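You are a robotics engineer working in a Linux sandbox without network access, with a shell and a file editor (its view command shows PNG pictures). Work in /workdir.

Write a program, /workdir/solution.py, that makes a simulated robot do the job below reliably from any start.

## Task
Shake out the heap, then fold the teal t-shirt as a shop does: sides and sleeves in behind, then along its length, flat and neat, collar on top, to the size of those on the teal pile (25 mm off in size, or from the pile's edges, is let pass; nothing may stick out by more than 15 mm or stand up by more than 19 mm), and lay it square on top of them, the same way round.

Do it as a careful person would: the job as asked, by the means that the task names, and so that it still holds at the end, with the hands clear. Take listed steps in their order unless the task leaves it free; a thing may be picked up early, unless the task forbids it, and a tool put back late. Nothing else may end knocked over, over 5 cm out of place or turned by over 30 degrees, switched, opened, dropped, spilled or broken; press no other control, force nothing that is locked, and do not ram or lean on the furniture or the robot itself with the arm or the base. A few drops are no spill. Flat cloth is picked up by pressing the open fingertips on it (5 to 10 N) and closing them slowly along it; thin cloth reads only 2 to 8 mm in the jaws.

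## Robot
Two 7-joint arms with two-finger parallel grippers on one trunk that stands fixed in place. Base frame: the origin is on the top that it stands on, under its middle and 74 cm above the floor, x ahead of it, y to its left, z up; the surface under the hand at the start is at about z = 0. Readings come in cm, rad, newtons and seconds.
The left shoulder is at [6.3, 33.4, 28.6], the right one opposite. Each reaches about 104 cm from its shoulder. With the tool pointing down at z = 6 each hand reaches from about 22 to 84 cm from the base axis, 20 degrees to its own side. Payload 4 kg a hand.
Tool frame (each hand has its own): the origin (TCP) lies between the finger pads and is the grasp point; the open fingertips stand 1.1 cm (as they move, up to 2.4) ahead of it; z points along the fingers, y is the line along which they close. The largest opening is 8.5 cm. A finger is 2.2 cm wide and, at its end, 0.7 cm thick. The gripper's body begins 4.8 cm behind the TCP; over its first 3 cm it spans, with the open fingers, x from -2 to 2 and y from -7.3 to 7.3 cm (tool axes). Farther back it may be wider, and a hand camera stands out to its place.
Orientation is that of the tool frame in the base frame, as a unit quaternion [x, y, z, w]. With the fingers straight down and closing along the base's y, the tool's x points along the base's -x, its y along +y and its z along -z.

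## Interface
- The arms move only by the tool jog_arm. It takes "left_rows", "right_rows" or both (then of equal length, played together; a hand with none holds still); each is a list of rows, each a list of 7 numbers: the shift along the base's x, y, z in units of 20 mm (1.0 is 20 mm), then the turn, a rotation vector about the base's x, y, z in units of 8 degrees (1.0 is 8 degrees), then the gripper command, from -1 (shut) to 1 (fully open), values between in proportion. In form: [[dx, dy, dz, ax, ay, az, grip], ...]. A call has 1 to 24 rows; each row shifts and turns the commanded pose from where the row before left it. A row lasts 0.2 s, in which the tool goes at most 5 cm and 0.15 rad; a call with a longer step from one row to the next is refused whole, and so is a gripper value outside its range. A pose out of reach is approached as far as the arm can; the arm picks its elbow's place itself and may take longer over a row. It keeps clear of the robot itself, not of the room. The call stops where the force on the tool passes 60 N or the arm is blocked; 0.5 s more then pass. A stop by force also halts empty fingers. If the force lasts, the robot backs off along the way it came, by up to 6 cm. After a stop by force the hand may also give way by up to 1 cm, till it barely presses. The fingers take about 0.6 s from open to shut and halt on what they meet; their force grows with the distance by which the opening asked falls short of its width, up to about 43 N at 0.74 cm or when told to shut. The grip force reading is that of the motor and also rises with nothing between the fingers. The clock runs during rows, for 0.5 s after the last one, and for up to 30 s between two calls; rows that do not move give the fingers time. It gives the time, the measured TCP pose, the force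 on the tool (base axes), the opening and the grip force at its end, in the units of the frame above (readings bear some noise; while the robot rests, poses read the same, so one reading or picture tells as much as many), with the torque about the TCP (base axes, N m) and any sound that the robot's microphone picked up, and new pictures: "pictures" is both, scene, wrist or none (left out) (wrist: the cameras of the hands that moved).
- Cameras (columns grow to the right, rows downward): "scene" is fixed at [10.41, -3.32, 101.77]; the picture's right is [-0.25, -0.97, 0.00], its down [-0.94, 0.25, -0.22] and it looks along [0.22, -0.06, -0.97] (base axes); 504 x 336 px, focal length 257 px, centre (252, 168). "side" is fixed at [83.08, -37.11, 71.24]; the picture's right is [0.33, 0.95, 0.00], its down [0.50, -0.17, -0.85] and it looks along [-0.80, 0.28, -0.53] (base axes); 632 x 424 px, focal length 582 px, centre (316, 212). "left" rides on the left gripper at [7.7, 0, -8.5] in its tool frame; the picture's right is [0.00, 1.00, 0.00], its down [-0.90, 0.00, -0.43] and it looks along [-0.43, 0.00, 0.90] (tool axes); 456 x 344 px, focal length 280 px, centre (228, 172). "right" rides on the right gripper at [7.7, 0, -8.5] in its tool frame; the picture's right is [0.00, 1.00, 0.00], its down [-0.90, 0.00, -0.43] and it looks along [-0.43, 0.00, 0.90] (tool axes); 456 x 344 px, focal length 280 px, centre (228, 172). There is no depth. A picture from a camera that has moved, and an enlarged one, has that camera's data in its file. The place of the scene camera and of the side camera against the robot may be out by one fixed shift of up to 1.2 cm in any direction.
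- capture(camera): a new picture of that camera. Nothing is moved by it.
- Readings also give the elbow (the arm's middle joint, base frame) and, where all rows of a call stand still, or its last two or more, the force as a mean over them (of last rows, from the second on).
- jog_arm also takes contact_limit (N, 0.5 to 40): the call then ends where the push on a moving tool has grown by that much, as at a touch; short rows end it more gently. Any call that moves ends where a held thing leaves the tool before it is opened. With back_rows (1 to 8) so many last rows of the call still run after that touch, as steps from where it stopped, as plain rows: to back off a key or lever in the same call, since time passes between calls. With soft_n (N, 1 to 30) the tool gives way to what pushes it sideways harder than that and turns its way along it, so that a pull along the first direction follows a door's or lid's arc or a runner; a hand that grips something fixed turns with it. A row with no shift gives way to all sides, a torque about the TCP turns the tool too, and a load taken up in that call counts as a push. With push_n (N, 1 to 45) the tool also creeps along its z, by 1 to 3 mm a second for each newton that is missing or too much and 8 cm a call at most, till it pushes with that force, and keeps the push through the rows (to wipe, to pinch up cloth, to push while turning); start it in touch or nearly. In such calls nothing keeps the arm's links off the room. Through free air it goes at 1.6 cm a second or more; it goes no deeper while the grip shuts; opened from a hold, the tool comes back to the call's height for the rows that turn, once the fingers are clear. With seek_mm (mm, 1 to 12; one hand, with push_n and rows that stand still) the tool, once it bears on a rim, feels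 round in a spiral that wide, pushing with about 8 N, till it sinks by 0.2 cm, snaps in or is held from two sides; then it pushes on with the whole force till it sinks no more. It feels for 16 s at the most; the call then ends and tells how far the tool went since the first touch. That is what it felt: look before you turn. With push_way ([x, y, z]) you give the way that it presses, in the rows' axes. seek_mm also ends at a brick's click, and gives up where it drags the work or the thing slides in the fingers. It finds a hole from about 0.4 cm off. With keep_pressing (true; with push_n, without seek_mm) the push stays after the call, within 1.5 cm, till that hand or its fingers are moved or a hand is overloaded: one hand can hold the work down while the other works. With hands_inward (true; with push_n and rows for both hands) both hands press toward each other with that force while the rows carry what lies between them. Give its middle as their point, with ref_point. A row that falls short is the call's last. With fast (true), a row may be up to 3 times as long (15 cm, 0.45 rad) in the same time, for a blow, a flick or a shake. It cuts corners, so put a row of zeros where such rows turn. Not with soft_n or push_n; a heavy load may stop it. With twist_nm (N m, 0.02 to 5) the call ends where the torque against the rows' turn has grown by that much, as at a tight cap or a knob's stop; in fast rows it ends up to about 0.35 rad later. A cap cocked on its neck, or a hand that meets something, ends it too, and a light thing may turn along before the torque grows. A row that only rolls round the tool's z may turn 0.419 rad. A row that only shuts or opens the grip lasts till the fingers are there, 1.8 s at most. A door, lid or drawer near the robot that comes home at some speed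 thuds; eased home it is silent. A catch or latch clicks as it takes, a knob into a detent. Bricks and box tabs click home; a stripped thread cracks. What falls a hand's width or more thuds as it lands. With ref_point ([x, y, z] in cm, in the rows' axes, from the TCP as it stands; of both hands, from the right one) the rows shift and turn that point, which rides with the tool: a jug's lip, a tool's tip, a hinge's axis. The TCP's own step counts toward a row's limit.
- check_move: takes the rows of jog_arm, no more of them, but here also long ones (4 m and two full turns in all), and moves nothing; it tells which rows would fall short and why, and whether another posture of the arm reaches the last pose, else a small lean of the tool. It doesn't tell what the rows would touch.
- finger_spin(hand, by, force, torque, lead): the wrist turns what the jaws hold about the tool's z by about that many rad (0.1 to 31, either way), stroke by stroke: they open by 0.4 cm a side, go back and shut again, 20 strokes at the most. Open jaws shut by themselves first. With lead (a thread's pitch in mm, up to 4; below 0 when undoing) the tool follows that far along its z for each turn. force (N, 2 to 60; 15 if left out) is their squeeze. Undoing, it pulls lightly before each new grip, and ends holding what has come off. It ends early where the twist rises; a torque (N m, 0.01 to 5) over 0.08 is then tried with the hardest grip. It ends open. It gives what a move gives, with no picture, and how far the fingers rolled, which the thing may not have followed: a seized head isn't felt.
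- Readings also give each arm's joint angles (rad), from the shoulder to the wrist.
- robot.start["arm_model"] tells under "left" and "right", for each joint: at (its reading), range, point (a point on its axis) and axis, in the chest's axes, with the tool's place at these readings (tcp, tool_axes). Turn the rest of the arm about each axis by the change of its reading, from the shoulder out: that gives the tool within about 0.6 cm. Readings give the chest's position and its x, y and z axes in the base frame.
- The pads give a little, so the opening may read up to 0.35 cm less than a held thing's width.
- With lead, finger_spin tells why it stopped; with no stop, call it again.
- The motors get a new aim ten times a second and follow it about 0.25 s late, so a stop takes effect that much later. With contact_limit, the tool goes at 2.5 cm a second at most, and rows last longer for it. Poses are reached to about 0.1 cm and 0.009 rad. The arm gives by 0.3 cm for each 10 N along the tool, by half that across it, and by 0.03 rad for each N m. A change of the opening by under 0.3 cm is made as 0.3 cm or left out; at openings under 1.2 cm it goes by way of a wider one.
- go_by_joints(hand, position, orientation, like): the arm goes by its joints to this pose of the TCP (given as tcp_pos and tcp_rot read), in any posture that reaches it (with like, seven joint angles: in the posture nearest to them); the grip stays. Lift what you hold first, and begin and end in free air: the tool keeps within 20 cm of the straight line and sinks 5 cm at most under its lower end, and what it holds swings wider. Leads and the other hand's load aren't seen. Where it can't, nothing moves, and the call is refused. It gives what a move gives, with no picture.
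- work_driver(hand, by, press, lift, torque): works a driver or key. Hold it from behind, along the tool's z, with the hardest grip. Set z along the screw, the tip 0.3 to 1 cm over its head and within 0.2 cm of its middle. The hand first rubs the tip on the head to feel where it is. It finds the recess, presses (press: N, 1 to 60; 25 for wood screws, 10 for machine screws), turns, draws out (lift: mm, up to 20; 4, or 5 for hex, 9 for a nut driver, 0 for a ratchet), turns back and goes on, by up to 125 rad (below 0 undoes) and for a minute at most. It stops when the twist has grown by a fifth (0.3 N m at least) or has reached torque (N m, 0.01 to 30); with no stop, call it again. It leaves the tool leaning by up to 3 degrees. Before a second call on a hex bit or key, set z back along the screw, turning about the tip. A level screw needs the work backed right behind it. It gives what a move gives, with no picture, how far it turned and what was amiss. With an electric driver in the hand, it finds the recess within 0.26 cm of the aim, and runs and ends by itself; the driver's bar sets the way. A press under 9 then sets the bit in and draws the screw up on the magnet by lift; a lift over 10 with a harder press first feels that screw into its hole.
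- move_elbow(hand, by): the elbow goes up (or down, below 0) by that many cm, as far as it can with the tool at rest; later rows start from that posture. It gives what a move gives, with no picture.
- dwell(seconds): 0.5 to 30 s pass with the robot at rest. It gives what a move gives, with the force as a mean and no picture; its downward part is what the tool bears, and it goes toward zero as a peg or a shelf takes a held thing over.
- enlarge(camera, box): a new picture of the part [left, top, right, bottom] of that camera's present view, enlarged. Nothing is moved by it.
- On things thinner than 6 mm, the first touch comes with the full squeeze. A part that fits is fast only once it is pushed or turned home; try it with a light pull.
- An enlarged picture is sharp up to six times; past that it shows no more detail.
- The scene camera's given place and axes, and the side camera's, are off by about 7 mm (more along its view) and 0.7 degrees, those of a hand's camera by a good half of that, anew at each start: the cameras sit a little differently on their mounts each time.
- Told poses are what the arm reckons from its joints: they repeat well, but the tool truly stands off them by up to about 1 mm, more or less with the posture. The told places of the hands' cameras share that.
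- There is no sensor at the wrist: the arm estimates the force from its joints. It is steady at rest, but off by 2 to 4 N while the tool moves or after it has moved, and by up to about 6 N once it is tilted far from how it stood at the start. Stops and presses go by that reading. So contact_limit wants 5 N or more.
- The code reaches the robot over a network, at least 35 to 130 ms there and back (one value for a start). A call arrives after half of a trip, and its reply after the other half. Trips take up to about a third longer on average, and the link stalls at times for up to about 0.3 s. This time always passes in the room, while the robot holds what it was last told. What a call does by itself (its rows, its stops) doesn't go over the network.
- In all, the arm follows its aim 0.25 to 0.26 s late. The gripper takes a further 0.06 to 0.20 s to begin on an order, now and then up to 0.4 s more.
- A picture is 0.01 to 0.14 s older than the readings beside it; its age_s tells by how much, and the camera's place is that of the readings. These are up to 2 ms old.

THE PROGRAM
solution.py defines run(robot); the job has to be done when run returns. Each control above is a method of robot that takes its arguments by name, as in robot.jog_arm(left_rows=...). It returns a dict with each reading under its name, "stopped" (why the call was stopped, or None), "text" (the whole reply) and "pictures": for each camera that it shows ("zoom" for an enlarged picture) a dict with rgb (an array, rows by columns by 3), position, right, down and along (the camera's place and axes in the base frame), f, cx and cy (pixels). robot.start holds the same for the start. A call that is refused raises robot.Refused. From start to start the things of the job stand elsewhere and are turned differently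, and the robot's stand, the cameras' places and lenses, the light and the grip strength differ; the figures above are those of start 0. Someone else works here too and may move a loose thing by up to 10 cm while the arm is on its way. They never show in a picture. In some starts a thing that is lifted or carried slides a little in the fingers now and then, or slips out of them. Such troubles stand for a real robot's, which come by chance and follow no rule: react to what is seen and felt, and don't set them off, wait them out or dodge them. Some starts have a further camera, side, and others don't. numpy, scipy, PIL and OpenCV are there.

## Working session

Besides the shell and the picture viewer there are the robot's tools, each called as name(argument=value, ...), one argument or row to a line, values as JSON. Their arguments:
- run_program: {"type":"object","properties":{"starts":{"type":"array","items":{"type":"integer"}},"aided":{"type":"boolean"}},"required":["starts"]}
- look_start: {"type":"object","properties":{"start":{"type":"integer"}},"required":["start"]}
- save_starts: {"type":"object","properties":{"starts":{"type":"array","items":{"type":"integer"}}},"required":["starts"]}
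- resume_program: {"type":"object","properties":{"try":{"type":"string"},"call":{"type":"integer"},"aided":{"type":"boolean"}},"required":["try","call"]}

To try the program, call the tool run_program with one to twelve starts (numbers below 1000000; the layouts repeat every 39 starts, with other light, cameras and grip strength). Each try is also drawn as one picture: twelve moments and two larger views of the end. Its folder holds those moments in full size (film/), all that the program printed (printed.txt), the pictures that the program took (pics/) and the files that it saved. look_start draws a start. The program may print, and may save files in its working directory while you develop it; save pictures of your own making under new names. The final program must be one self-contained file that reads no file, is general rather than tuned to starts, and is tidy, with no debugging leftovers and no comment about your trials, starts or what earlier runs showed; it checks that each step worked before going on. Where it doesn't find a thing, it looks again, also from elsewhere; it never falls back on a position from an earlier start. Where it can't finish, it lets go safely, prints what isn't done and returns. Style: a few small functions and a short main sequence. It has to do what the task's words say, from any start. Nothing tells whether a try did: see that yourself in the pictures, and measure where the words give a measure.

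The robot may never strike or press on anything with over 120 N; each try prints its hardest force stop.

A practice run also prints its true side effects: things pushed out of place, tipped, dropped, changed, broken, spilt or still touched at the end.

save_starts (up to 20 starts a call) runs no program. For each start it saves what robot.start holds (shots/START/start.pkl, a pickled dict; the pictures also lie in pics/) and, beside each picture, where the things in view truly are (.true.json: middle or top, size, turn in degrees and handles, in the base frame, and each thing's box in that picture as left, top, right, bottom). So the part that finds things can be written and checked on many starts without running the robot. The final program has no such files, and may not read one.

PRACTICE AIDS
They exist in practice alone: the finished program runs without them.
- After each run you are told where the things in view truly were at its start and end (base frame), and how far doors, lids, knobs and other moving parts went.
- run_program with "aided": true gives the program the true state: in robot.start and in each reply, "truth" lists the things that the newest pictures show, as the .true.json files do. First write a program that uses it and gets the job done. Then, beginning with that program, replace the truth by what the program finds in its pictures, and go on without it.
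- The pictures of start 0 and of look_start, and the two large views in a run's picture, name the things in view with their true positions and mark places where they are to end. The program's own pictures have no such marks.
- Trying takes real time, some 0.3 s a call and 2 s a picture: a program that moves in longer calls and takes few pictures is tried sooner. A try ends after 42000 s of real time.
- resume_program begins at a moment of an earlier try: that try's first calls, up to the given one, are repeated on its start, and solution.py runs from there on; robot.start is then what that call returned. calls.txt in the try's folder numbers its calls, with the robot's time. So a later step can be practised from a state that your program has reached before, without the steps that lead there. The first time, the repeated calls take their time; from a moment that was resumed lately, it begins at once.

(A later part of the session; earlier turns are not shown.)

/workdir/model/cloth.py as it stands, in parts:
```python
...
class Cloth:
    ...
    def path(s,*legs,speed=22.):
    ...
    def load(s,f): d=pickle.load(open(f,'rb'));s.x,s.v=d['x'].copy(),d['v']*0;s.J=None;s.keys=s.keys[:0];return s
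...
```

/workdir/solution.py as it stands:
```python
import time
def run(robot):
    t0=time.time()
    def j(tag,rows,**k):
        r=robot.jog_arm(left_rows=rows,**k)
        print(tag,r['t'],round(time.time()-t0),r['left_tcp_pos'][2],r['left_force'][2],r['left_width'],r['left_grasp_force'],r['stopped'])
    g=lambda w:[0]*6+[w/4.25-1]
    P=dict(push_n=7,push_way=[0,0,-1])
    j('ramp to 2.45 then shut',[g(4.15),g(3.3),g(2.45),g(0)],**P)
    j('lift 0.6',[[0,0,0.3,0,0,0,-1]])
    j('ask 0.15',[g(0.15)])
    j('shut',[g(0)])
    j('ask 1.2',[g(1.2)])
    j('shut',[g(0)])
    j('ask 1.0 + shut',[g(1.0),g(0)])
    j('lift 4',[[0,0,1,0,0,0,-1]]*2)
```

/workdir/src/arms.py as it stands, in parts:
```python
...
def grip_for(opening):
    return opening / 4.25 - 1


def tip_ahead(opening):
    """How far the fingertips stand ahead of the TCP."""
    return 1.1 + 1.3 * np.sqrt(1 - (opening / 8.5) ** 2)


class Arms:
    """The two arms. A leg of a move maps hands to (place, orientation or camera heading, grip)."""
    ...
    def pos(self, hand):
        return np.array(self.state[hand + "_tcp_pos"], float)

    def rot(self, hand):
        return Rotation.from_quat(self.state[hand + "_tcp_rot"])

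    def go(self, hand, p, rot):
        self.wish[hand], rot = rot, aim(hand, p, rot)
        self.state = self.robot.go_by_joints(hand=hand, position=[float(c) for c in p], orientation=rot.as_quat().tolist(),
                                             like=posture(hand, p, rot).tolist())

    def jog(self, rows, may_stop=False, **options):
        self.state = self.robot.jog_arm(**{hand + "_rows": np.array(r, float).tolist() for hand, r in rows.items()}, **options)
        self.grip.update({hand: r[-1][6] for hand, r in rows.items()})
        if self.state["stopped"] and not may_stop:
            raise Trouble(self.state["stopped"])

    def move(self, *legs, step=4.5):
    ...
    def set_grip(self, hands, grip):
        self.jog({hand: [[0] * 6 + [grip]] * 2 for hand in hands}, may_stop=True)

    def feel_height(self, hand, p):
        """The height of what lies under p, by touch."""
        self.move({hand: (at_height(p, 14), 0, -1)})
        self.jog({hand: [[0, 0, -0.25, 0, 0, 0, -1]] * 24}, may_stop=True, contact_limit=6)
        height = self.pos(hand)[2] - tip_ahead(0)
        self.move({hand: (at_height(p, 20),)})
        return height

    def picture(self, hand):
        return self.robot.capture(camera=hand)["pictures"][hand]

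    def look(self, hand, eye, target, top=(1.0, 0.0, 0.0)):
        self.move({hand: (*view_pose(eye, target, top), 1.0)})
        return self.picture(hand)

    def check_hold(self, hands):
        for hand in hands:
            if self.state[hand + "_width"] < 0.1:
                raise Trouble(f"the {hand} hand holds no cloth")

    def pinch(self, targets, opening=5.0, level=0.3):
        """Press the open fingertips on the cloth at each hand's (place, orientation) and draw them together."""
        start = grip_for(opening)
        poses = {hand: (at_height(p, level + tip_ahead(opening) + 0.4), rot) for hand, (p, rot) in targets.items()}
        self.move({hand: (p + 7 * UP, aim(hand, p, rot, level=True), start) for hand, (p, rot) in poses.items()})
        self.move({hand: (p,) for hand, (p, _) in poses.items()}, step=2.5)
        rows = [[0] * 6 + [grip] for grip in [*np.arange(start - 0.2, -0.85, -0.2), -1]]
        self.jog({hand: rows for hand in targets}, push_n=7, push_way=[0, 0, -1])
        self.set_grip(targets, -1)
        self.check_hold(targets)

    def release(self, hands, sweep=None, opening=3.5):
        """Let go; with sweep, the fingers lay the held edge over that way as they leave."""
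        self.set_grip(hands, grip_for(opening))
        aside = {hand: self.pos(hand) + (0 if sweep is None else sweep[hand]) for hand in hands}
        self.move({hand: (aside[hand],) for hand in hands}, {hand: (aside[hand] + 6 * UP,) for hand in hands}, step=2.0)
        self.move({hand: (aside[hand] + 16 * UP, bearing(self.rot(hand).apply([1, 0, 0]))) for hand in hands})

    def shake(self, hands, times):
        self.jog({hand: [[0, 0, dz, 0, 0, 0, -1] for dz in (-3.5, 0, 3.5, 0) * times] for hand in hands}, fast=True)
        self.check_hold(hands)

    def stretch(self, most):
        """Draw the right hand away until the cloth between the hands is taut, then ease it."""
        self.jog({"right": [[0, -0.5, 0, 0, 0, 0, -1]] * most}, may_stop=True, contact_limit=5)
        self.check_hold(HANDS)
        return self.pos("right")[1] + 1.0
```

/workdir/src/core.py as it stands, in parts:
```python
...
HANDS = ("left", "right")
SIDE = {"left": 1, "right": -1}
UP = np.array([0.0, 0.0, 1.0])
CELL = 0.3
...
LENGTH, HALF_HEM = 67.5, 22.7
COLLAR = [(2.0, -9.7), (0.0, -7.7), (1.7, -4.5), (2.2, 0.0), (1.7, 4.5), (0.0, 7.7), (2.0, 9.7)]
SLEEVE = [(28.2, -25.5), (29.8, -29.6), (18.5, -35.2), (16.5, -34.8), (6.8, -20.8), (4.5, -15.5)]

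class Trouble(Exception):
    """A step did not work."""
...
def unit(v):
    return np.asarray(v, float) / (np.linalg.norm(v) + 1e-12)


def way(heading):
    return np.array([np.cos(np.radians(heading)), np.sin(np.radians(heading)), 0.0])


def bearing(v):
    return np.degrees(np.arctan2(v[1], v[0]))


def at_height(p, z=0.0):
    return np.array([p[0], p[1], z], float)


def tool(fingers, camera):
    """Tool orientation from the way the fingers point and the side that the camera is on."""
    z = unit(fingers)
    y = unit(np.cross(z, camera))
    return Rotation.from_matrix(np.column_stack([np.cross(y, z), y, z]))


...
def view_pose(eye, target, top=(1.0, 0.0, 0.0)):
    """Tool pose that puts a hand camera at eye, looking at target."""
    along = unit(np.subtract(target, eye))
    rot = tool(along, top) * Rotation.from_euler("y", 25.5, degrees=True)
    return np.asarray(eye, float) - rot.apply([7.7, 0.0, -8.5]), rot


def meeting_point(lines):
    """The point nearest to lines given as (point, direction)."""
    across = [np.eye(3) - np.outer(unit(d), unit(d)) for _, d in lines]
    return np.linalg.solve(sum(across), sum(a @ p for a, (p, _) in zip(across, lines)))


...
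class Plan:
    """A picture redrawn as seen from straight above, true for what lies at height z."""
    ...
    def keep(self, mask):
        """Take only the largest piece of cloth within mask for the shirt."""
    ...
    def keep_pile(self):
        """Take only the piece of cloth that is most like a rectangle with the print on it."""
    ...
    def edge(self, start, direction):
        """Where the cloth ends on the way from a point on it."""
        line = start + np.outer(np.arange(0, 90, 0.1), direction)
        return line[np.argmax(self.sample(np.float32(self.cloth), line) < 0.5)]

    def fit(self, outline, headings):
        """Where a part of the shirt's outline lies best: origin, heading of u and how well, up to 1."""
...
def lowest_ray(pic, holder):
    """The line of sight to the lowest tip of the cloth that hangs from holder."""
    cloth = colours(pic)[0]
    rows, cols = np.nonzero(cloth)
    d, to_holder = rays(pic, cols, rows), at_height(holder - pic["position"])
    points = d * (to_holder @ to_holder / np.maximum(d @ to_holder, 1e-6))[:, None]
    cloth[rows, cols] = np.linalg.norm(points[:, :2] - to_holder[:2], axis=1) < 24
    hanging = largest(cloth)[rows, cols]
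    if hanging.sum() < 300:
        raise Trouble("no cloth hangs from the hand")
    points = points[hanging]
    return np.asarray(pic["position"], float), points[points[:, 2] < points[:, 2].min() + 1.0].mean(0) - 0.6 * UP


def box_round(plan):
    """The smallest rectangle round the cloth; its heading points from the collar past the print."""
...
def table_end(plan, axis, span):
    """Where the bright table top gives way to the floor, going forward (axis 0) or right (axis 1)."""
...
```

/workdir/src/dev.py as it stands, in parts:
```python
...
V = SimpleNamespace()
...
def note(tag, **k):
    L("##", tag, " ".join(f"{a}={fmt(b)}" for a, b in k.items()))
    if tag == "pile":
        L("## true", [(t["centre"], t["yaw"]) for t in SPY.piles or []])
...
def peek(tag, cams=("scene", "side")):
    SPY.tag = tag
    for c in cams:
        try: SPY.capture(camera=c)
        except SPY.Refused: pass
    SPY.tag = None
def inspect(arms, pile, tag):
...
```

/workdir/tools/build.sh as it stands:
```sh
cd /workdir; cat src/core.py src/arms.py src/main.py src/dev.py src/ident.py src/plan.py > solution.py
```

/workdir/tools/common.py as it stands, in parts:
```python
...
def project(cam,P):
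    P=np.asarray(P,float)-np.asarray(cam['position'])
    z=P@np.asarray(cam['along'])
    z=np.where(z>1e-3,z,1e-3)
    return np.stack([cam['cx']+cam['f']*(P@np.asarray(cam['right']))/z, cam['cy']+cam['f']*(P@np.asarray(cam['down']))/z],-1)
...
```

View /tmp/a.png

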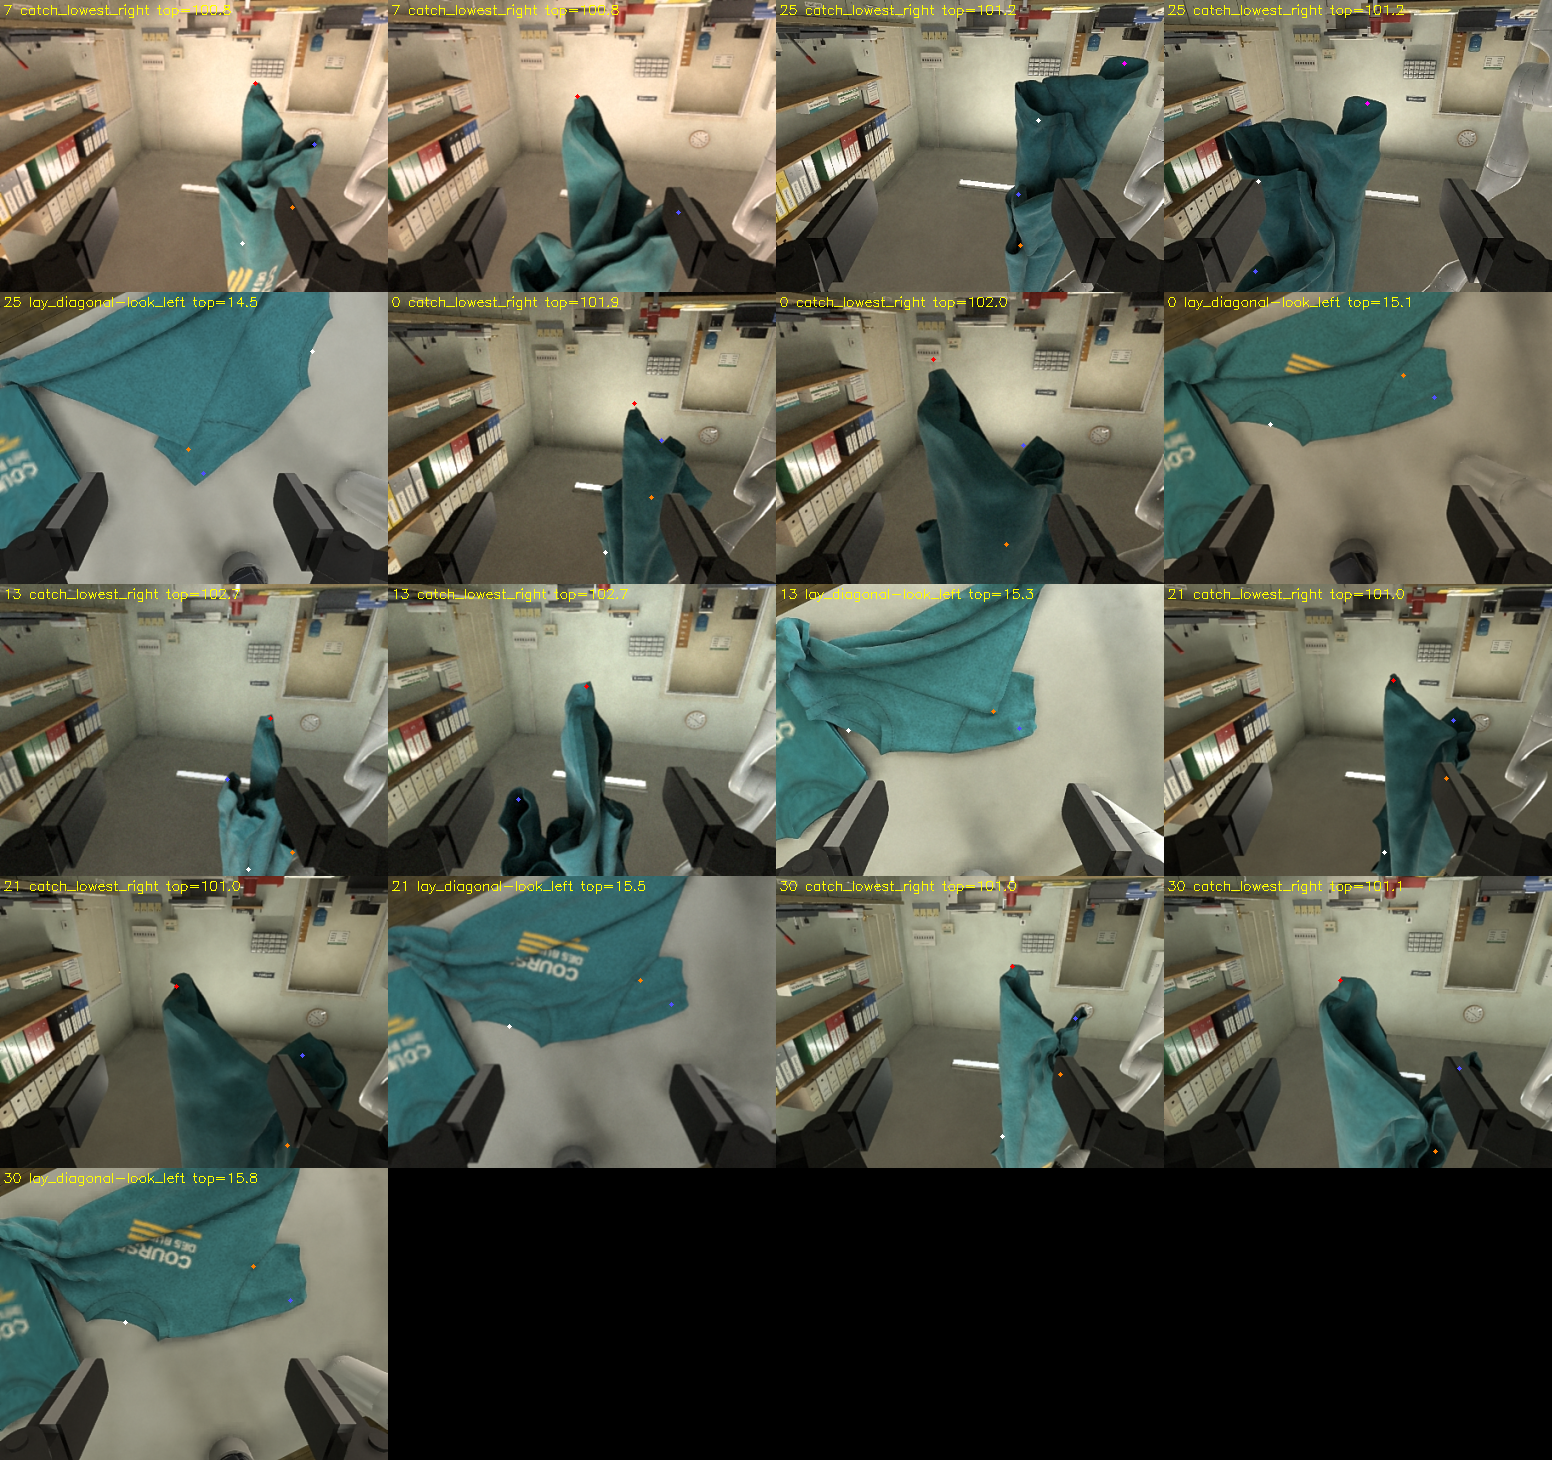

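```bash
cd /workdir; python - <<'E'
import re
s=open('src/core.py').read()
s=s.replace("SLEEVE = [(28.2, -25.5), (29.8, -29.6), (18.5, -35.2), (16.5, -34.8), (6.8, -20.8), (4.5, -15.5)]",
"SLEEVE = [(4.5, 15.5), (6.8, 20.8), (16.5, 34.8), (18.5, 35.2), (29.8, 29.6), (28.2, 25.5)]")
s=s.replace("points[points[:, 2] < points[:, 2].min() + 1.0].mean(0) - 0.6 * UP","points[points[:, 2] < points[:, 2].min() + 0.7].mean(0) - 0.4 * UP")
open('src/core.py','w').write(s)
s=open('src/arms.py').read()
s=s.replace('''    def look(self, hand, eye, target, top=(1.0, 0.0, 0.0)):
        self.move({hand: (*view_pose(eye, target, top), 1.0)})''','''    def look(self, hand, eye, target, top=(1.0, 0.0, 0.0), grip=1.0):
        self.move({hand: (*view_pose(eye, target, top), grip)})''')
s=s.replace('''        self.jog({hand: [[0] * 6 + [grip]] * 2 for hand in hands}, may_stop=True)
''','''        self.jog({hand: [[0, 0, dz, 0, 0, 0, grip] for dz in (0.02, -0.02) * 2] for hand in hands}, may_stop=True)
''')
s=s.replace('''        rows = [[0] * 6 + [grip] for grip in [*np.arange(start - 0.2, -0.85, -0.2), -1]]
        self.jog({hand: rows for hand in targets}, push_n=7, push_way=[0, 0, -1])
        self.set_grip(targets, -1)
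        self.check_hold(targets)
''','''        rows = [[0] * 6 + [grip_for(gap)] for gap in np.linspace(opening, V.last, int(opening / 0.8) - 1)[1:]]
        rows += [[dx, 0, 0, 0, 0, 0, -1] for dx in (0.02, -0.02) * 3]
        self.jog({hand: rows for hand in targets}, push_n=force, push_way=[0, 0, -1])
        self.check_hold(targets)
''')
s=s.replace("def pinch(self, targets, opening=5.0, level=0.3):","def pinch(self, targets, opening=5.0, level=0.3, force=7):")
s=s.replace('''        self.move({hand: (aside[hand],) for hand in hands}, {hand: (aside[hand] + 6 * UP,) for hand in hands}, step=2.0)
        self.move({hand: (aside[hand] + 16 * UP, bearing(self.rot(hand).apply([1, 0, 0]))) for hand in hands})
''','''        self.move({hand: (aside[hand],) for hand in hands}, {hand: (aside[hand] + 6 * UP,) for hand in hands},
                  {hand: (aside[hand] + 16 * UP + 4 * way(0), bearing(self.rot(hand).apply([1, 0, 0]))) for hand in hands}, step=2.5)
''')
open('src/arms.py','w').write(s)
E
cat > src/main.py <<'E'


# ---------------------------------------------------------------- looking round

def find_pile(arms):
    """The pile's rectangle, the height of its top and the table's far end."""
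    for x, y in ((38, 26), (46, 8), (34, 44), (50, 26)):
        try:
            middle = box_round(Plan(arms.look("left", [x, y, 70], [x - 2, y, 0]), 3.0).keep_pile()).middle
            break
        except Trouble:
            continue
    else:
        raise Trouble("no pile of folded shirts is in sight")
    top = arms.feel_height("left", middle)
    pic = arms.look("left", at_height(middle, 58) + [2, 0, 0], middle - [6, 0, 0])
    pile = box_round(Plan(pic, top - 0.7).keep_pile())
    pile.top, pile.far = top, table_end(Plan(pic, 0.0), 0, (pile.middle[1] - 45, pile.middle[1] - 20))
    pile.hem_y = pile.middle[1] - 23
    return pile


def see_shirt(pic, pile, z=0.5):
    plan = Plan(pic, z)
    pile_seen = SimpleNamespace(**vars(pile))
    pile_seen.middle = pile.middle + (pile.middle - at_height(plan.eye)) * 0.5 * pile.top / (plan.eye[2] - pile.top)
    return plan.keep(~plan.inside(pile_seen, 1.5))


def overview(arms, pile):
    y = pile.hem_y - 33
    arms.move({"left": ([42, pile.middle[1] + 6, 38], 0, 1), "right": ([44, min(y, -25), 38], 0, -1)})
    plan = see_shirt(arms.look("right", [39, y, 73], [37, y, 0], grip=-1), pile)
    arms.go("right", [46, -40, 36], -20)
    return plan


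def find_tip(arms, pile, middle):
    """A place just inside the end of cloth that sticks out farthest from the heap, and the way that it points."""
    eye = np.array([max(middle[0], 34), middle[1], 55])
    plan = see_shirt(arms.look("right", eye, at_height(middle) - [3, 0, 0], at_height(eye) - [6, -33, 0]), pile, 1.0)
    middle, rim = plan.xyz[plan.cloth].mean(0), plan.rim()
    reach = np.linalg.norm(rim - middle, axis=1)
    tip = rim[np.linalg.norm(rim - rim[reach.argmax()], axis=1) < 1.5].mean(0)
    out = unit(tip - middle)
    return tip - 2.8 * out, bearing(out)


def facing(hand, p, heading):
    """Of heading and its opposite, the one that puts the camera on the side away from the arm's base."""
    outward = bearing(np.subtract(p, [6, 33 * SIDE[hand], 0]))
    return outward + (heading - outward + 90) % 180 - 90


def find_collar(plan, shoulders=((3.5, -13), (3.5, 13))):
    """The middle of the collar's points, the way to the hem and the way to the far side."""
    origin, heading, score = plan.fit([shoulders[0], *COLLAR, shoulders[1]], range(66, 115, 3))
    note("collar", neck=origin + 2.2 * way(heading), heading=heading, score=score, yellow=plan.yellow.sum() * CELL ** 2)
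    if score < 0.55:
        raise Trouble("the collar does not lie open")
    return origin, way(heading), way(heading - 90)


# ---------------------------------------------------------------- shaking out

def level_hand(heading):
    return tool(way(heading), -UP)


def lift_heap(arms, pile):
    plan = overview(arms, pile)
    arms.go("left", [58, 40, 27], level_hand(-100))
    p, heading = find_tip(arms, pile, plan.xyz[plan.cloth].mean(0))
    arms.pinch({"right": (p, facing("right", p, heading))})
    arms.move({"right": (at_height(p, 20),)}, {"right": ([44, -8, 60], 30)}, {"right": ([45, -8, 99], 30)})
    arms.shake(["right"], 1)


def catch_lowest(arms):
    """Take the hanging cloth's lowest tip with the left hand; gives the hanging length."""
    holder, ahead = arms.pos("right"), way(-88)
    for _ in range(3):
        arms.move({"left": ([59, 16, 27], level_hand(-115), 1)})
        first = lowest_ray(arms.picture("left"), holder)
        arms.move({"left": (sum(first) - 17 * ahead + 1.8 * UP, level_hand(-88))})
        tip = meeting_point([first, lowest_ray(arms.picture("left"), holder)])
        note("tip", first=sum(first), tip=tip)
        if np.linalg.norm(tip - sum(first)) < 14:
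            arms.move({"left": (tip - 9 * ahead + 2 * UP,)}, {"left": (tip + 0.5 * ahead + 2 * UP,)}, step=3)
            arms.set_grip(["left"], -1)
            if arms.state["left_width"] > 0.1:
                return np.linalg.norm(holder - tip)
            arms.move({"left": (tip - 15 * ahead, level_hand(-88), 1)})
    raise Trouble("the lowest tip was not caught")


def lay_diagonal(arms, pile, length):
    x1 = min(62, pile.far - 5)
    x0, left = max(27, x1 - 34), pile.hem_y - 1
    right = left - min(68, length - 7)

    def both(x, z):
        return {"left": ([x, left, z], 70), "right": ([x, right, z], 0)}

    arms.move({"right": ([42, (right - 8) / 2, 80], 10), "left": ([44, left, 42], tool([0.4, -0.8, -1], way(80)))}, both(x0, 54))
    arms.shake(HANDS, 1)
    arms.move(both(x0 + 2, 44), both(x1, 13))
    arms.set_grip(["right"], 0.2)
    arms.move({"right": ([x1 - 6, right + 6, 30], 10, 1)})
    return see_shirt(arms.look("right", [x1 - 18, right + 24, 52], [x1 - 27, right + 24, 0], [1, 0.5, 0]), pile)


def along_y(left, right, camera=-90, rise=0.0):
    """Legs for two hands that hold a line of the shirt across the robot."""
    return lambda x, z: {"left": ([x, left, z + rise], camera), "right": ([x, right, z], camera)}


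def take_near_side(arms, pile, plan):
    """With the hem's corner in the left hand, take the shoulder on the same side and lift both."""
    origin, heading, score = plan.fit(SLEEVE, range(0, 91, 3))
    note("diagonal", neck=origin + 2.2 * way(heading), heading=heading, score=score)
    if score < 0.62:
        raise Trouble("no sleeve lies open")
    p, left = origin + 8.8 * way(heading) + 21 * way(heading + 90), pile.hem_y - 1
    arms.pinch({"right": (p, heading)})
    arms.move({"right": (p + [8, -6, 18], heading + 10), "left": ([52, left, 26], 70)}, along_y(left, left - 54, 70, 1.5)(44, 59))
    return along_y(left, arms.stretch(9), 70, 1.5)


def draw_over_edge(arms, pile, both, x, sweep=0.0):
    """Shake the shirt by the held line and draw it over the table's far edge, so that it lies flat with that line at x."""
    arms.move(both(46, 58))
    arms.shake(HANDS, 1)
    arms.move(both(pile.far + 8, 54), both(pile.far + 9, 27), both(pile.far - 11, 20), both(x + 3, 7), both(x, 3.5))
    arms.release(HANDS, {hand: sweep * way(180) for hand in HANDS})
    return overview(arms, pile)


def take_far_line(arms, pile, plan, half):
    """Pinch the flat shirt at the shoulder and the hem, half from its middle, and lift that line."""
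    origin, u, far = find_collar(plan, ((4.3, -15), (3.5, 13)))
    side = plan.edge(plan.edge(origin + 30 * u + 5 * far, u) - 8 * u, far)
    on_line = side - (HALF_HEM + 0.3 - half) * far
    shoulder = origin + (0.42 * half) * u + half * far
    u = unit(on_line - shoulder)
    hem = plan.edge(on_line - 8 * u, u) - 2.5 * u
    length, left = np.linalg.norm(hem - shoulder), pile.hem_y - 2.5
    note("line", side=side, shoulder=shoulder, hem=hem, length=length)
    if not 50 < length < 63:
        raise Trouble("the shirt does not lie flat")
    arms.pinch({"left": (hem, bearing(-u)), "right": (shoulder, bearing(-u))})
    slack = along_y(left, left - length + 1)
    arms.move(slack((shoulder[0] + hem[0]) / 2 - 6, 20), slack(48, 57))
    return along_y(left, left - length - V.taut)


# ---------------------------------------------------------------- folding

def pitched(heading, camera, pitch):
    """Fingers down and then turned toward heading by pitch."""
    return Rotation.from_rotvec(-np.radians(pitch) * way(heading + 90)) * tool(-UP, way(camera))


def sleeve_end(plan, pile, origin, u, far):
    """The place to pinch the far sleeve: just inside its tip, or short of the table's edge."""
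    cloth = plan.xyz[plan.cloth]
    cloth = cloth[(cloth[:, 0] < pile.far - 2.5) & ((cloth - origin) @ u < 34)]
    along, out = (cloth - origin) @ u, (cloth - origin) @ far
    tip = along[out > out.max() - 1.5]
    return origin + min(tip.min() + 2.5, tip.mean()) * u + (out.max() - (2.6 if np.ptp(tip) < 9 else 1.3)) * far


def fold_far_side(arms, pile, plan):
    origin, u, far = find_collar(plan, ((4.3, -15), (3.0, 12)))
    near = [plan.edge(origin + d * u, -far) for d in (9, 59)]
    corner = plan.edge(plan.edge(origin + 40 * u + 14 * far, u) - 2.8 * u, far)
    grips = {"right": sleeve_end(plan, pile, origin, u, far), "left": corner - 2.2 * far}
    note("half", near=[(n - origin) @ far for n in near], grips=[[(p - origin) @ u, (p - origin) @ far] for p in grips.values()])
    heading = bearing(near[1] - near[0]) - 90
    far = way(heading)
    arms.pinch({hand: (p, heading - 90) for hand, p in grips.items()})
    beyond = {hand: (p - near[0]) @ far - V.width for hand, p in grips.items()}

    def both(turn):
        leg = {}
        for hand, p in grips.items():
            r = beyond[hand] - V.short * turn / 180
            shift = (r * np.cos(np.radians(turn)) - beyond[hand]) * far
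            leg[hand] = (at_height(p + shift, 3.2 + turn / 200 + 0.8 * max(r, 4) * np.sin(np.radians(turn))), pitched(heading, heading - 90, V.lean * turn / 180))
        return leg

    arms.move(*[both(turn) for turn in range(30, 181, 30)], step=3.5)
    peek("side", ("side",))
    arms.release(HANDS, {hand: -V.sweep * far for hand in HANDS}, 2.5)
    return overview(arms, pile)


def abreast(middle, z, heading, half, camera, pitch=0):
    """A leg for two hands side by side across heading, their cameras turned from it by camera."""
    return {hand: (at_height(middle, z) + SIDE[hand] * half * way(heading + 90), pitched(heading, heading + camera, pitch)) for hand in HANDS}


def fold_length(arms, pile, plan):
    """Take the strip's hem, draw the strip up to the pile and lay the hem on the shoulders."""
    origin, u, far = find_collar(plan)
    sides = {d: [plan.edge(origin + d * u + 6 * s * far * (s > 0), s * far) for s in (1, -1)] for d in (8, 14, 22, 44, 54, 62)}
    note("strip", widths=[np.linalg.norm(a - b) for a, b in sides.values()], mids=[((a + b) / 2 - origin) @ far for a, b in sides.values()])
    low = np.mean(sides[62], 0)
    u = unit(low - np.mean(sides[8], 0))
    ends = [plan.edge(low + s * 10 * way(bearing(u) + 90), u) for s in (1, -1)]
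    note("hem", ends=[(e - origin) @ u for e in ends])
    hem = np.mean(ends, 0)
    if V.hem == "u":
        half, camera, inside = V.hem_half, -90, V.hem_open / 2 - 0.8
        arms.pinch({hand: (end - inside * u + SIDE[hand] * (half - 10) * way(bearing(u) + 90), pitched(bearing(u), bearing(u) + camera, -V.hem_tilt))
                    for hand, end in zip(HANDS, ends)}, V.hem_open, 0.6)
    else:
        half, camera = np.linalg.norm(np.subtract(*sides[62])) / 2 - V.hem_open / 2 + 0.6, 0
        arms.pinch(abreast(hem - 2.2 * u, 0, bearing(u), half, camera), V.hem_open, 0.6)
    y = max(pile.middle[1] - 53, -24)
    x = min(39 + 0.7 * (y + 24), 44, pile.far - 17)

    def both(middle, z, heading=90, pitch=0):
        return abreast(middle, z, heading, half, camera, pitch)

    arms.move(both([x + 2, hem[1] + 4], 15), both([x + 2, y + 46], 32))
    peek("drawn")
    arms.move(both([x + 1, y + 35], 30), both([x, y + 26], 26), both([x, y + 18], 21), step=3.5)
    origin, u, far = find_collar(see_shirt(arms.picture("right"), pile, 0.7), ((3.0, -12), (3.0, 12)))
    arms.move(both(origin + (V.hem_at + 7) * u, 12, bearing(u), 0.6 * V.hem_lean), both(origin + (V.hem_at + 2.5) * u, 4.2, bearing(u), V.hem_lean), step=3)
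    peek("hem", ("side",))
    arms.release(HANDS, {hand: -V.hem_sweep * u for hand in HANDS}, 2.5 if V.hem == "u" else 4.5)
    arms.move({"left": ([40, pile.middle[1] + 6, 38], 0, 1), "right": (at_height(origin, 34) + [8, 0, 0], 0, 1)})
    return see_shirt(arms.look("right", at_height(origin + 13 * u + 3 * far, 50), origin + 13 * u - 3 * far), pile, 1.0)


def lay_on_pile(arms, pile, plan):
    """Take all layers at the shoulders, lift the folded shirt and lay it on the pile, front up."""
    origin, u, far = find_collar(plan)
    sides = {d: [plan.edge(origin + d * u, s * far) for s in (1, -1)] for d in (8, 14, 20, 26)}
    note("packet", widths=[np.linalg.norm(a - b) for a, b in sides.values()], mids=[((a + b) / 2 - origin) @ far for a, b in sides.values()])
    middle, heading = origin + far * ((np.mean(sides[8] + sides[14], 0) - origin) @ far), bearing(-u)

    def both(p, z, heading, pitch=0):
        return abreast(p, z, heading, V.half, 90, pitch)

    arms.go("right", at_height(middle, 24) - 4 * far + 2 * u, 0)
    arms.move({"right": both(middle + 4 * u, 14, heading)["right"]})
    arms.pinch(both(middle + (V.outer + V.opening / 2) * u, 0, heading, -V.tilt), V.opening, 1.2, V.force)
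    peek("clamp", ("side",))
    e, top, hang = way(pile.heading), pile.top, V.hang
    end = pile.middle + 18.1 * e
    arms.move(both(middle + 12 * u + 4 * far, 15, heading), both([48, middle[1] + 24], top + hang - 3, 0.7 * heading), step=3.5)
    peek("lifted")
    arms.move(both([52, pile.middle[1] - 8], top + hang + 3, 0.3 * heading, 10), both(end + V.beyond * e, top + hang + 3, pile.heading, 20), step=3)
    peek("over", ("side",))
    last = end - V.rest * e
    arms.move(both(end + (V.beyond - 1) * e, top + hang - 1.5, pile.heading, 20), both(end + (V.beyond - 9) * e, top + hang - 9, pile.heading, 25),
              both(last + 4 * e, top + 8.5, pile.heading, V.pitch), both(last, top + V.low, pile.heading, V.pitch), step=2.5)
    peek("put", ("side",))
    arms.release(HANDS, {hand: -V.put_sweep * e for hand in HANDS}, V.put_open)


def pat_down(arms, pile, gap=1.3):
    """Pat the folds along both sides and the far end with the open fingertips."""
    e, n, z = way(pile.heading), way(pile.heading + 90), pile.top + tip_ahead(8.5) + gap
    legs = []
    spots = [(x, 12, 90) for x in (-10, -5.8, 7, 11.2)] + [(16.5, 9, 0)]
    for x, half, camera in spots:
        def both(h):
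            return {hand: (at_height(pile.middle + x * e + SIDE[hand] * half * n, z + h), pile.heading + camera, 1) for hand in HANDS}
        if not legs:
            arms.move(both(14))
        legs += [both(6), both(0), both(0), both(6)]
    arms.move(*legs, step=3)
    arms.move(both(16))


def do_job(robot):
    arms = Arms(robot)
    arms.go("right", [45, -50, 45], 0)
    arms.go("left", [44, 12, 48], -20)
    pile = find_pile(arms)
    note("pile", pile=pile)
    lift_heap(arms, pile)
    length = catch_lowest(arms)
    note("caught", length=length)
    plan = lay_diagonal(arms, pile, length)
    near = np.clip(pile.far - 52, 15, 22)
    plan = draw_over_edge(arms, pile, take_near_side(arms, pile, plan), near)
    if plan.yellow.sum() * CELL ** 2 < 20:
        plan = draw_over_edge(arms, pile, take_far_line(arms, pile, plan, 20.2), near)
    plan = draw_over_edge(arms, pile, take_far_line(arms, pile, plan, V.ridge), near, V.ridge_sweep)
    plan = fold_far_side(arms, pile, plan)
    plan = fold_length(arms, pile, plan)
    lay_on_pile(arms, pile, plan)
    inspect(arms, pile, "end")
E
cat > src/plan.py <<'E'
DEFAULT = dict(last=2.3, taut=2.0, ridge=14.3, ridge_sweep=0.0, width=27.0, short=4.0, lean=25, sweep=4.0,
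               hem="u", hem_half=10.0, hem_open=5.0, hem_tilt=4, hem_at=4.5, hem_lean=25, hem_sweep=4.0,
               half=10.5, outer=1.0, opening=7.5, tilt=4, force=7, hang=31.0, beyond=1.0, rest=29.5, pitch=20, low=4.0, put_sweep=5.0, put_open=3.0)
PLAN = {}
E
cat > tools/fake.py <<'E'
"""kinematic dry run with schematic pictures: checks that code runs, poses have margin and arms keep apart"""
import sys,pickle,numpy as np,os,json,glob,cv2
sys.path.insert(0,'/workdir/tools'); from common import project
from scipy.spatial.transform import Rotation as Rot
os.makedirs('/tmp/dry',exist_ok=True)
src=open('/workdir/solution.py').read()
LIM = np.array([3.05, 2.19, 3.05, 2.53, 3.05, 2.04, 3.05])
def layout(sid):
    T={'p':dict(centre={8:[50,37],25:[42.4,35]}.get(sid),yaw=88)}
    for f in glob.glob(f'/workdir/shots/{sid}/pics/*.true.json'):
        for t in json.load(open(f))['things']:
            if t['name']=='teal t-shirt': T['s']=t
            elif t['name'].startswith('folded') and t['centre'][2]>2: T['p']=t
    return T
def balls(h,p,R):
    q=G['posture'](h,p,R); s=G['SIDE'][h]; M=R.as_matrix(); p=np.array(p); S=np.array([6,33*s,28.57]); az=-s*q[0]
    E=S+42.08*np.array([np.sin(q[1])*np.cos(az),np.sin(q[1])*np.sin(az),np.cos(q[1])]); W=p-30.95*M[:,2]
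    o=[(a+(b-a)*t,r) for a,b,r in ((S*[1,1,0],S,4.6),(S,E,5.5),(E,W,4.8),(W,p-8*M[:,2],4.6)) for t in np.linspace(0,1,10)]
    o+=[(p+M@[7.7,0,-9.5],3),(p,1.5),(p+M@[0,4.5,-6],2.5),(p+M@[0,-4.5,-6],2.5)]
    return np.array([x[0] for x in o]),np.array([x[1] for x in o])
def stack():
    fr,st=sys._getframe(1),[]
    while fr: st.append(fr.f_code.co_name); fr=fr.f_back
    return st
TOP=[(2,-9.7),(0,-7.7),(1.7,-4.5),(2.2,0),(1.7,4.5),(0,7.7),(2,9.7)]
HALF=[(6.8,20.8),(17.3,36),(29.8,29.6),(28.4,24.3),(67.5,22.7)]
MIR=lambda l:[(u,-v) for u,v in l[::-1]]
STAGES=('lay_diagonal','draw_over_edge','fold_far_side','fold_length','lay_on_pile')
class R:
    dry=1
    class Refused(Exception): pass
    def __init__(s,sid):
        s.start=pickle.load(open(f'/workdir/shots/{sid}/start.pkl','rb')); s.s=dict(s.start); s.t=0; s.bad={}; T=layout(sid)
        s.p=np.array(T['p']['centre'][:2]); s.yaw=T['p']['yaw']-90; s.far=57+5*np.ceil((s.p[0]-37.5)/5)
        s.heap=np.array(T['s']['centre'][:2]); s.tip=np.array(T['s']['own_corners'][2][:2]); s.rel={}; s.stage='heap'; s.drags=0; s.O=None
    def out(s): s.s=dict(s.s,t=round(s.t,1)); return s.s
    def flag(s,k,v,info):
        st=[x for x in stack() if x not in('flag','chk','jog_arm','call','jog','move','go_by_joints')]; i=max(i for i,x in enumerate(st) if x in('do_job','test_job')); k=('/'.join(st[:i][::-1][:3]),k)
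        if k not in s.bad or v<s.bad[k][0]: s.bad[k]=(round(float(v),2),info)
    def chk(s):
        B={}
        for h in ('left','right'):
            p,R=s.s[h+'_tcp_pos'],Rot.from_quat(s.s[h+'_tcp_rot']); q=G['posture'](h,p,R); m=min((LIM-abs(q)).min(),q[3]-0.3); s.s[h+'_joint angles']=q.tolist()
            if s.t>7 and not m>0.03: s.flag('lim '+h,m if m==m else -9,(np.round(p).tolist(),np.round(q,1).tolist()))
            if s.t>7 and q[1]<-0.15 and s.s[h+'_width']==0.4 and 'overview' not in stack(): s.flag('q2 '+h,q[1],np.round(p).tolist())
            B[h]=balls(h,p,R); c,r=B[h]; g=(np.hypot(c[:,0],c[:,1])-r-np.where(c[:,2]<8,7,3)).min()
            if s.t>7 and g<3: s.flag('pole '+h,g,np.round(p).tolist())
            g=(np.linalg.norm(c[30:,None]-c[:10],axis=2)-r[30:,None]-r[:10]).min()
            if g<3: s.flag('base '+h,g,np.round(p).tolist())
            g=(c[30:41,2]-r[30:41]).min()
            if g<1: s.flag('table '+h,g,np.round(p).tolist())
        g=(np.linalg.norm(B['left'][0][:,None]-B['right'][0],axis=2)-B['left'][1][:,None]-B['right'][1]); ij=np.unravel_index(g.argmin(),g.shape); g=g.min()
        if g<3 and s.t>7: s.flag('arms',g,[np.round(s.s[h+'_tcp_pos']).tolist() for h in B]+[int(i) for i in ij])
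    def go_by_joints(s,hand,position,orientation,like=None):
        s.s=dict(s.s); s.s[hand+'_tcp_pos']=position; s.s[hand+'_tcp_rot']=orientation; s.t+=4; s.chk(); return s.out()
    def jog_arm(s,**k):
        s.s=dict(s.s); n=max(len(k.get(h+'_rows') or []) for h in ('left','right')); assert 0<n<=24
        if 'contact_limit' in k: n=n*5//9
        for i in range(n):
            for h in ('left','right'):
                rows=k.get(h+'_rows')
                if not rows: continue
                r=np.array(rows[i]); f=3 if k.get('fast') else 1
                assert np.linalg.norm(r[:3])*2<=5*f and np.radians(np.linalg.norm(r[3:6])*8)<=0.15*f and -1<=r[6]<=1,r
                s.s[h+'_tcp_pos']=(np.array(s.s[h+'_tcp_pos'])+2*r[:3]).round(3).tolist()
                s.s[h+'_tcp_rot']=(Rot.from_rotvec(np.radians(8*r[3:6]))*Rot.from_quat(s.s[h+'_tcp_rot'])).as_quat().tolist()
                if s.s[h+'_width']<=0.4 and r[6]>-0.9 and 'set_grip' in stack():
                    st=stack(); p=np.array(s.s[h+'_tcp_pos'][:2])
                    for name in STAGES:
                        if name in st: s.stage=name; s.rel[h]=p; s.drags+=(name=='draw_over_edge' and h=='right'); break
                s.s[h+'_width']=max(0.4,(r[6]+1)*4.25)
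            s.chk()
        s.t+=0.5+0.2*n; return s.out()
    def capture(s,camera):
        if camera not in('left','right'): return dict(s.out(),pictures={camera:None})
        R_=Rot.from_quat(s.s[camera+'_tcp_rot']); p=np.array(s.s[camera+'_tcp_pos'])
        c=dict(position=p+R_.apply([7.7,0,-8.5]),right=R_.apply([0,1,0]),down=R_.apply([-0.9023,0,-0.4311]),along=R_.apply([-0.4311,0,0.9023]),f=280,cx=228,cy=172)
        im=np.full((344,456,3),(70,55,30),np.uint8); way=G['way']; TEAL=(40,125,130); YEL=(220,190,70)
        def poly(P,col):
            P=np.array(P,float); P=np.concatenate([a+(b-a)*np.linspace(0,1,20)[:,None] for a,b in zip(P,np.roll(P,-1,0))]); P=P[(P-c['position'])@c['along']>2]
            if len(P)>2: cv2.fillPoly(im,[np.int32(np.clip(project(c,P),-4000,4000)*8-4)],col,shift=3)
        def shirt(O,h,out,z,up=0):
            f=lambda l:[np.minimum(np.r_[O[:2],z]+u*way(h)+v*way(h+90),[s.far+1,99,99]) for u,v in l]
            poly(f(out),TEAL)
            if up: poly(f([(24,-8),(28.5,-8),(28.5,8),(24,8)]),YEL)
        poly([(-10,s.p[1]-97,0),(s.far,s.p[1]-97,0),(s.far,s.p[1]+25,0),(-10,s.p[1]+25,0)],(190,190,180))
        shirt(s.p-18.6*way(s.yaw)[:2],s.yaw,TOP+[(4,14.3),(37.2,14.3),(37.2,-14.3),(4,-14.3)],3.9,1)
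        L=np.array(s.s['right_tcp_pos']); st=stack(); rect=lambda l:TOP+[(4,13.5),(l,13.5),(l,-13.5),(4,-13.5)]
        if 'catch_lowest' in st: poly([L,L+[9,0,-40],L+[6,0,-62],L+[4,3,-71],L+[-8,0,-55],L+[-7,0,-30]],TEAL)
        elif s.stage=='heap':
            a=G['bearing'](s.tip-s.heap); poly([np.r_[s.tip,0]]+[np.r_[s.heap,0]+11*way(a+t) for t in range(30,340,20)],TEAL)
        elif s.stage=='lay_diagonal': shirt(s.rel['right']+[-19,9],43,TOP+HALF+MIR(HALF),0.3)
        elif s.stage=='draw_over_edge' and s.drags<3: shirt(s.rel['right']+[19,-8.8],91,TOP+[(6.8,21),(67.5,22.7)]+MIR(HALF),0.3,s.drags==2)
        elif s.stage=='draw_over_edge': s.O=s.rel['right']+[13,-6]; shirt(s.O,90,TOP+[(4,13.5),(67.5,13.5)]+MIR(HALF),0.3)
        elif s.stage=='fold_far_side' and 'overview' in st: shirt(s.O,90,rect(67.5),0.3)
        elif s.stage=='fold_far_side': s.O=L[:2]+[-11,-18]; shirt(s.O,87,rect(36),0.3)
        elif s.stage=='fold_length': shirt(s.O,87,rect(36),0.6)
        else: shirt(s.p-18.3*way(s.yaw)[:2],s.yaw,rect(36.5),6,1)
        return dict(s.out(),pictures={camera:dict(c,rgb=im)})
    def dwell(s,seconds): s.t+=seconds; return s.out()
os.chdir('/tmp/dry')
for sid in map(int,sys.argv[1:]):
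    open('log.txt','w'); G={}; exec(src,G); r=R(sid); G['run'](r); print('start',sid,'time',round(r.t),r.stage)
    for k,v in r.bad.items(): print('   ',k,v)
E
sh tools/build.sh; python tools/fake.py 0 19 23 6 21 13; grep '##' /tmp/dry/log.txt
```

```text
start 0 time 238 lay_on_pile
    ('find_pile/feel_height', 'q2 left') (-0.23, [35.0, 26.0, 51.0])
    ('lift_heap/shake', 'q2 right') (-0.2, [45.0, -8.0, 92.0])
    ('fold_length', 'arms') (2.49, [[33.0, -16.0, 22.0], [52.0, -21.0, 21.0], 29, 25])
    ('fold_length/release', 'arms') (0.99, [[32.0, -20.0, 20.0], [52.0, -21.0, 20.0], 29, 24])
    ('lay_on_pile/pinch', 'arms') (2.79, [[49.0, -20.0, 10.0], [28.0, -19.0, 10.0], 26, 29])
    ('lay_on_pile/release', 'pole right') (0.92, [21.0, 14.0, 11.0])
start 19 time 244 lay_on_pile
    ('find_pile/feel_height', 'q2 left') (-0.23, [36.0, 29.0, 51.0])
    ('lift_heap/shake', 'q2 right') (-0.2, [45.0, -8.0, 92.0])
    ('lay_diagonal', 'q2 left') (-0.18, [33.0, 16.0, 50.0])
    ('lay_diagonal', 'q2 right') (-0.18, [29.0, -45.0, 57.0])
    ('lay_diagonal/shake', 'q2 left') (-0.2, [27.0, 16.0, 47.0])
    ('lay_diagonal/shake', 'q2 right') (-0.23, [27.0, -48.0, 47.0])
    ('fold_length/pinch', 'arms') (-2.65, [[18.0, 14.0, 3.0], [38.0, 14.0, 3.0], 28, 28])
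    ('fold_length', 'arms') (-0.79, [[22.0, 15.0, 6.0], [42.0, 15.0, 6.0], 29, 28])
    ('fold_length/release', 'arms') (1.17, [[37.0, -9.0, 20.0], [57.0, -10.0, 20.0], 29, 24])
    ('lay_on_pile', 'arms') (2.37, [[58.0, -1.0, 15.0], [37.0, -0.0, 15.0], 24, 29])
    ('lay_on_pile/release', 'arms') (0.04, [[25.0, 50.0, 13.0], [26.0, 29.0, 13.0], 13, 29])
    ('lay_on_pile/release', 'pole right') (2.36, [26.0, 29.0, 15.0])
start 23 time 242 lay_on_pile
    ('find_pile/feel_height', 'q2 left') (-0.2, [36.0, 25.0, 55.0])
    ('lift_heap/shake', 'q2 right') (-0.2, [45.0, -8.0, 92.0])
    ('fold_length', 'arms') (2.4, [[33.0, -16.0, 22.0], [52.0, -22.0, 21.0], 29, 25])
    ('fold_length/release', 'arms') (0.99, [[32.0, -20.0, 20.0], [52.0, -21.0, 20.0], 29, 24])
    ('lay_on_pile/pinch', 'arms') (2.75, [[49.0, -20.0, 10.0], [28.0, -19.0, 10.0], 26, 29])
start 6 time 245 lay_on_pile
    ('find_pile/feel_height', 'q2 left') (-0.21, [36.0, 27.0, 55.0])
    ('lift_heap/shake', 'q2 right') (-0.2, [45.0, -8.0, 92.0])
    ('lay_diagonal', 'q2 right') (-0.16, [31.0, -43.0, 61.0])
    ('lay_diagonal', 'q2 left') (-0.16, [34.0, 16.0, 50.0])
    ('lay_diagonal/shake', 'q2 left') (-0.17, [28.0, 16.0, 47.0])
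    ('lay_diagonal/shake', 'q2 right') (-0.2, [28.0, -48.0, 47.0])
    ('fold_length', 'arms') (2.25, [[36.0, 33.0, 32.0], [56.0, 33.0, 32.0], 40, 37])
    ('fold_length/release', 'arms') (1.02, [[37.0, -10.0, 20.0], [57.0, -11.0, 20.0], 29, 24])
    ('lay_on_pile', 'arms') (2.46, [[58.0, -2.0, 15.0], [37.0, -1.0, 15.0], 24, 29])
start 21 time 239 lay_on_pile
    ('find_pile/feel_height', 'q2 left') (-0.22, [35.0, 25.0, 55.0])
    ('lift_heap/shake', 'q2 right') (-0.2, [45.0, -8.0, 92.0])
    ('fold_length', 'arms') (2.39, [[33.0, -16.0, 22.0], [52.0, -22.0, 21.0], 29, 25])
    ('fold_length/release', 'arms') (0.99, [[32.0, -20.0, 20.0], [52.0, -21.0, 20.0], 29, 24])
    ('lay_on_pile/pinch', 'arms') (2.77, [[49.0, -20.0, 10.0], [28.0, -19.0, 10.0], 26, 29])
    ('lay_on_pile/release', 'pole right') (2.26, [22.0, 11.0, 13.0])
start 13 time 243 lay_on_pile
    ('find_pile/feel_height', 'q2 left') (-0.2, [36.0, 26.0, 55.0])
    ('lift_heap/shake', 'q2 right') (-0.2, [45.0, -8.0, 92.0])
    ('fold_length', 'arms') (2.53, [[33.0, -16.0, 22.0], [52.0, -22.0, 21.0], 29, 25])
    ('fold_length/release', 'arms') (0.99, [[32.0, -20.0, 20.0], [52.0, -21.0, 20.0], 29, 24])
    ('lay_on_pile/pinch', 'arms') (2.75, [[49.0, -20.0, 10.0], [28.0, -19.0, 10.0], 26, 29])
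## pile pile={middle=[49.9, 22.4, 0.0] heading=6.84 length=37.02 width=28.69 top=5.1 far=72.0 hem_y=-0.59}
## true []
## tip first=[46.1, -8.9, 28.3] tip=[48.9, -5.2, 28.2]
## caught length=70.99
## diagonal neck=[44.3, -55.0, 0.0] heading=42.56 score=0.96
## collar neck=[39.0, -66.2, 0.0] heading=90.85 score=0.98 yellow=0.0
## line side=[61.1, -8.4, 0.0] shoulder=[59.1, -59.6, 0.0] hem=[58.2, -2.9, 0.0] length=56.72
## collar neck=[38.9, -68.5, 0.0] heading=91.32 score=0.98 yellow=76.95
## line side=[61.1, -10.6, 0.0] shoulder=[53.1, -64.3, 0.0] hem=[52.3, -5.2, 0.0] length=59.1
## collar neck=[33.1, -68.0, 0.0] heading=90.07 score=0.98 yellow=0.0
## half near=[-13.8, -13.7] grips=[[18.2, 33.1], [64.9, 20.5]]
## collar neck=[33.1, -68.0, 0.0] heading=90.03 score=0.97 yellow=0.0
## strip widths=[27.4, 27.4, 27.4, 27.4, 27.4, 27.4] mids=[-0.1, -0.1, -0.1, -0.1, -0.1, -0.1]
## hem ends=[67.7, 67.7]
## collar neck=[38.4, -21.6, 0.0] heading=87.12 score=0.97 yellow=0.0
## collar neck=[38.2, -21.7, 0.0] heading=87.02 score=0.97 yellow=0.0
## packet widths=[27.2, 27.2, 27.1, 27.1] mids=[-0.1, 0.1, 0.0, 0.1]
```

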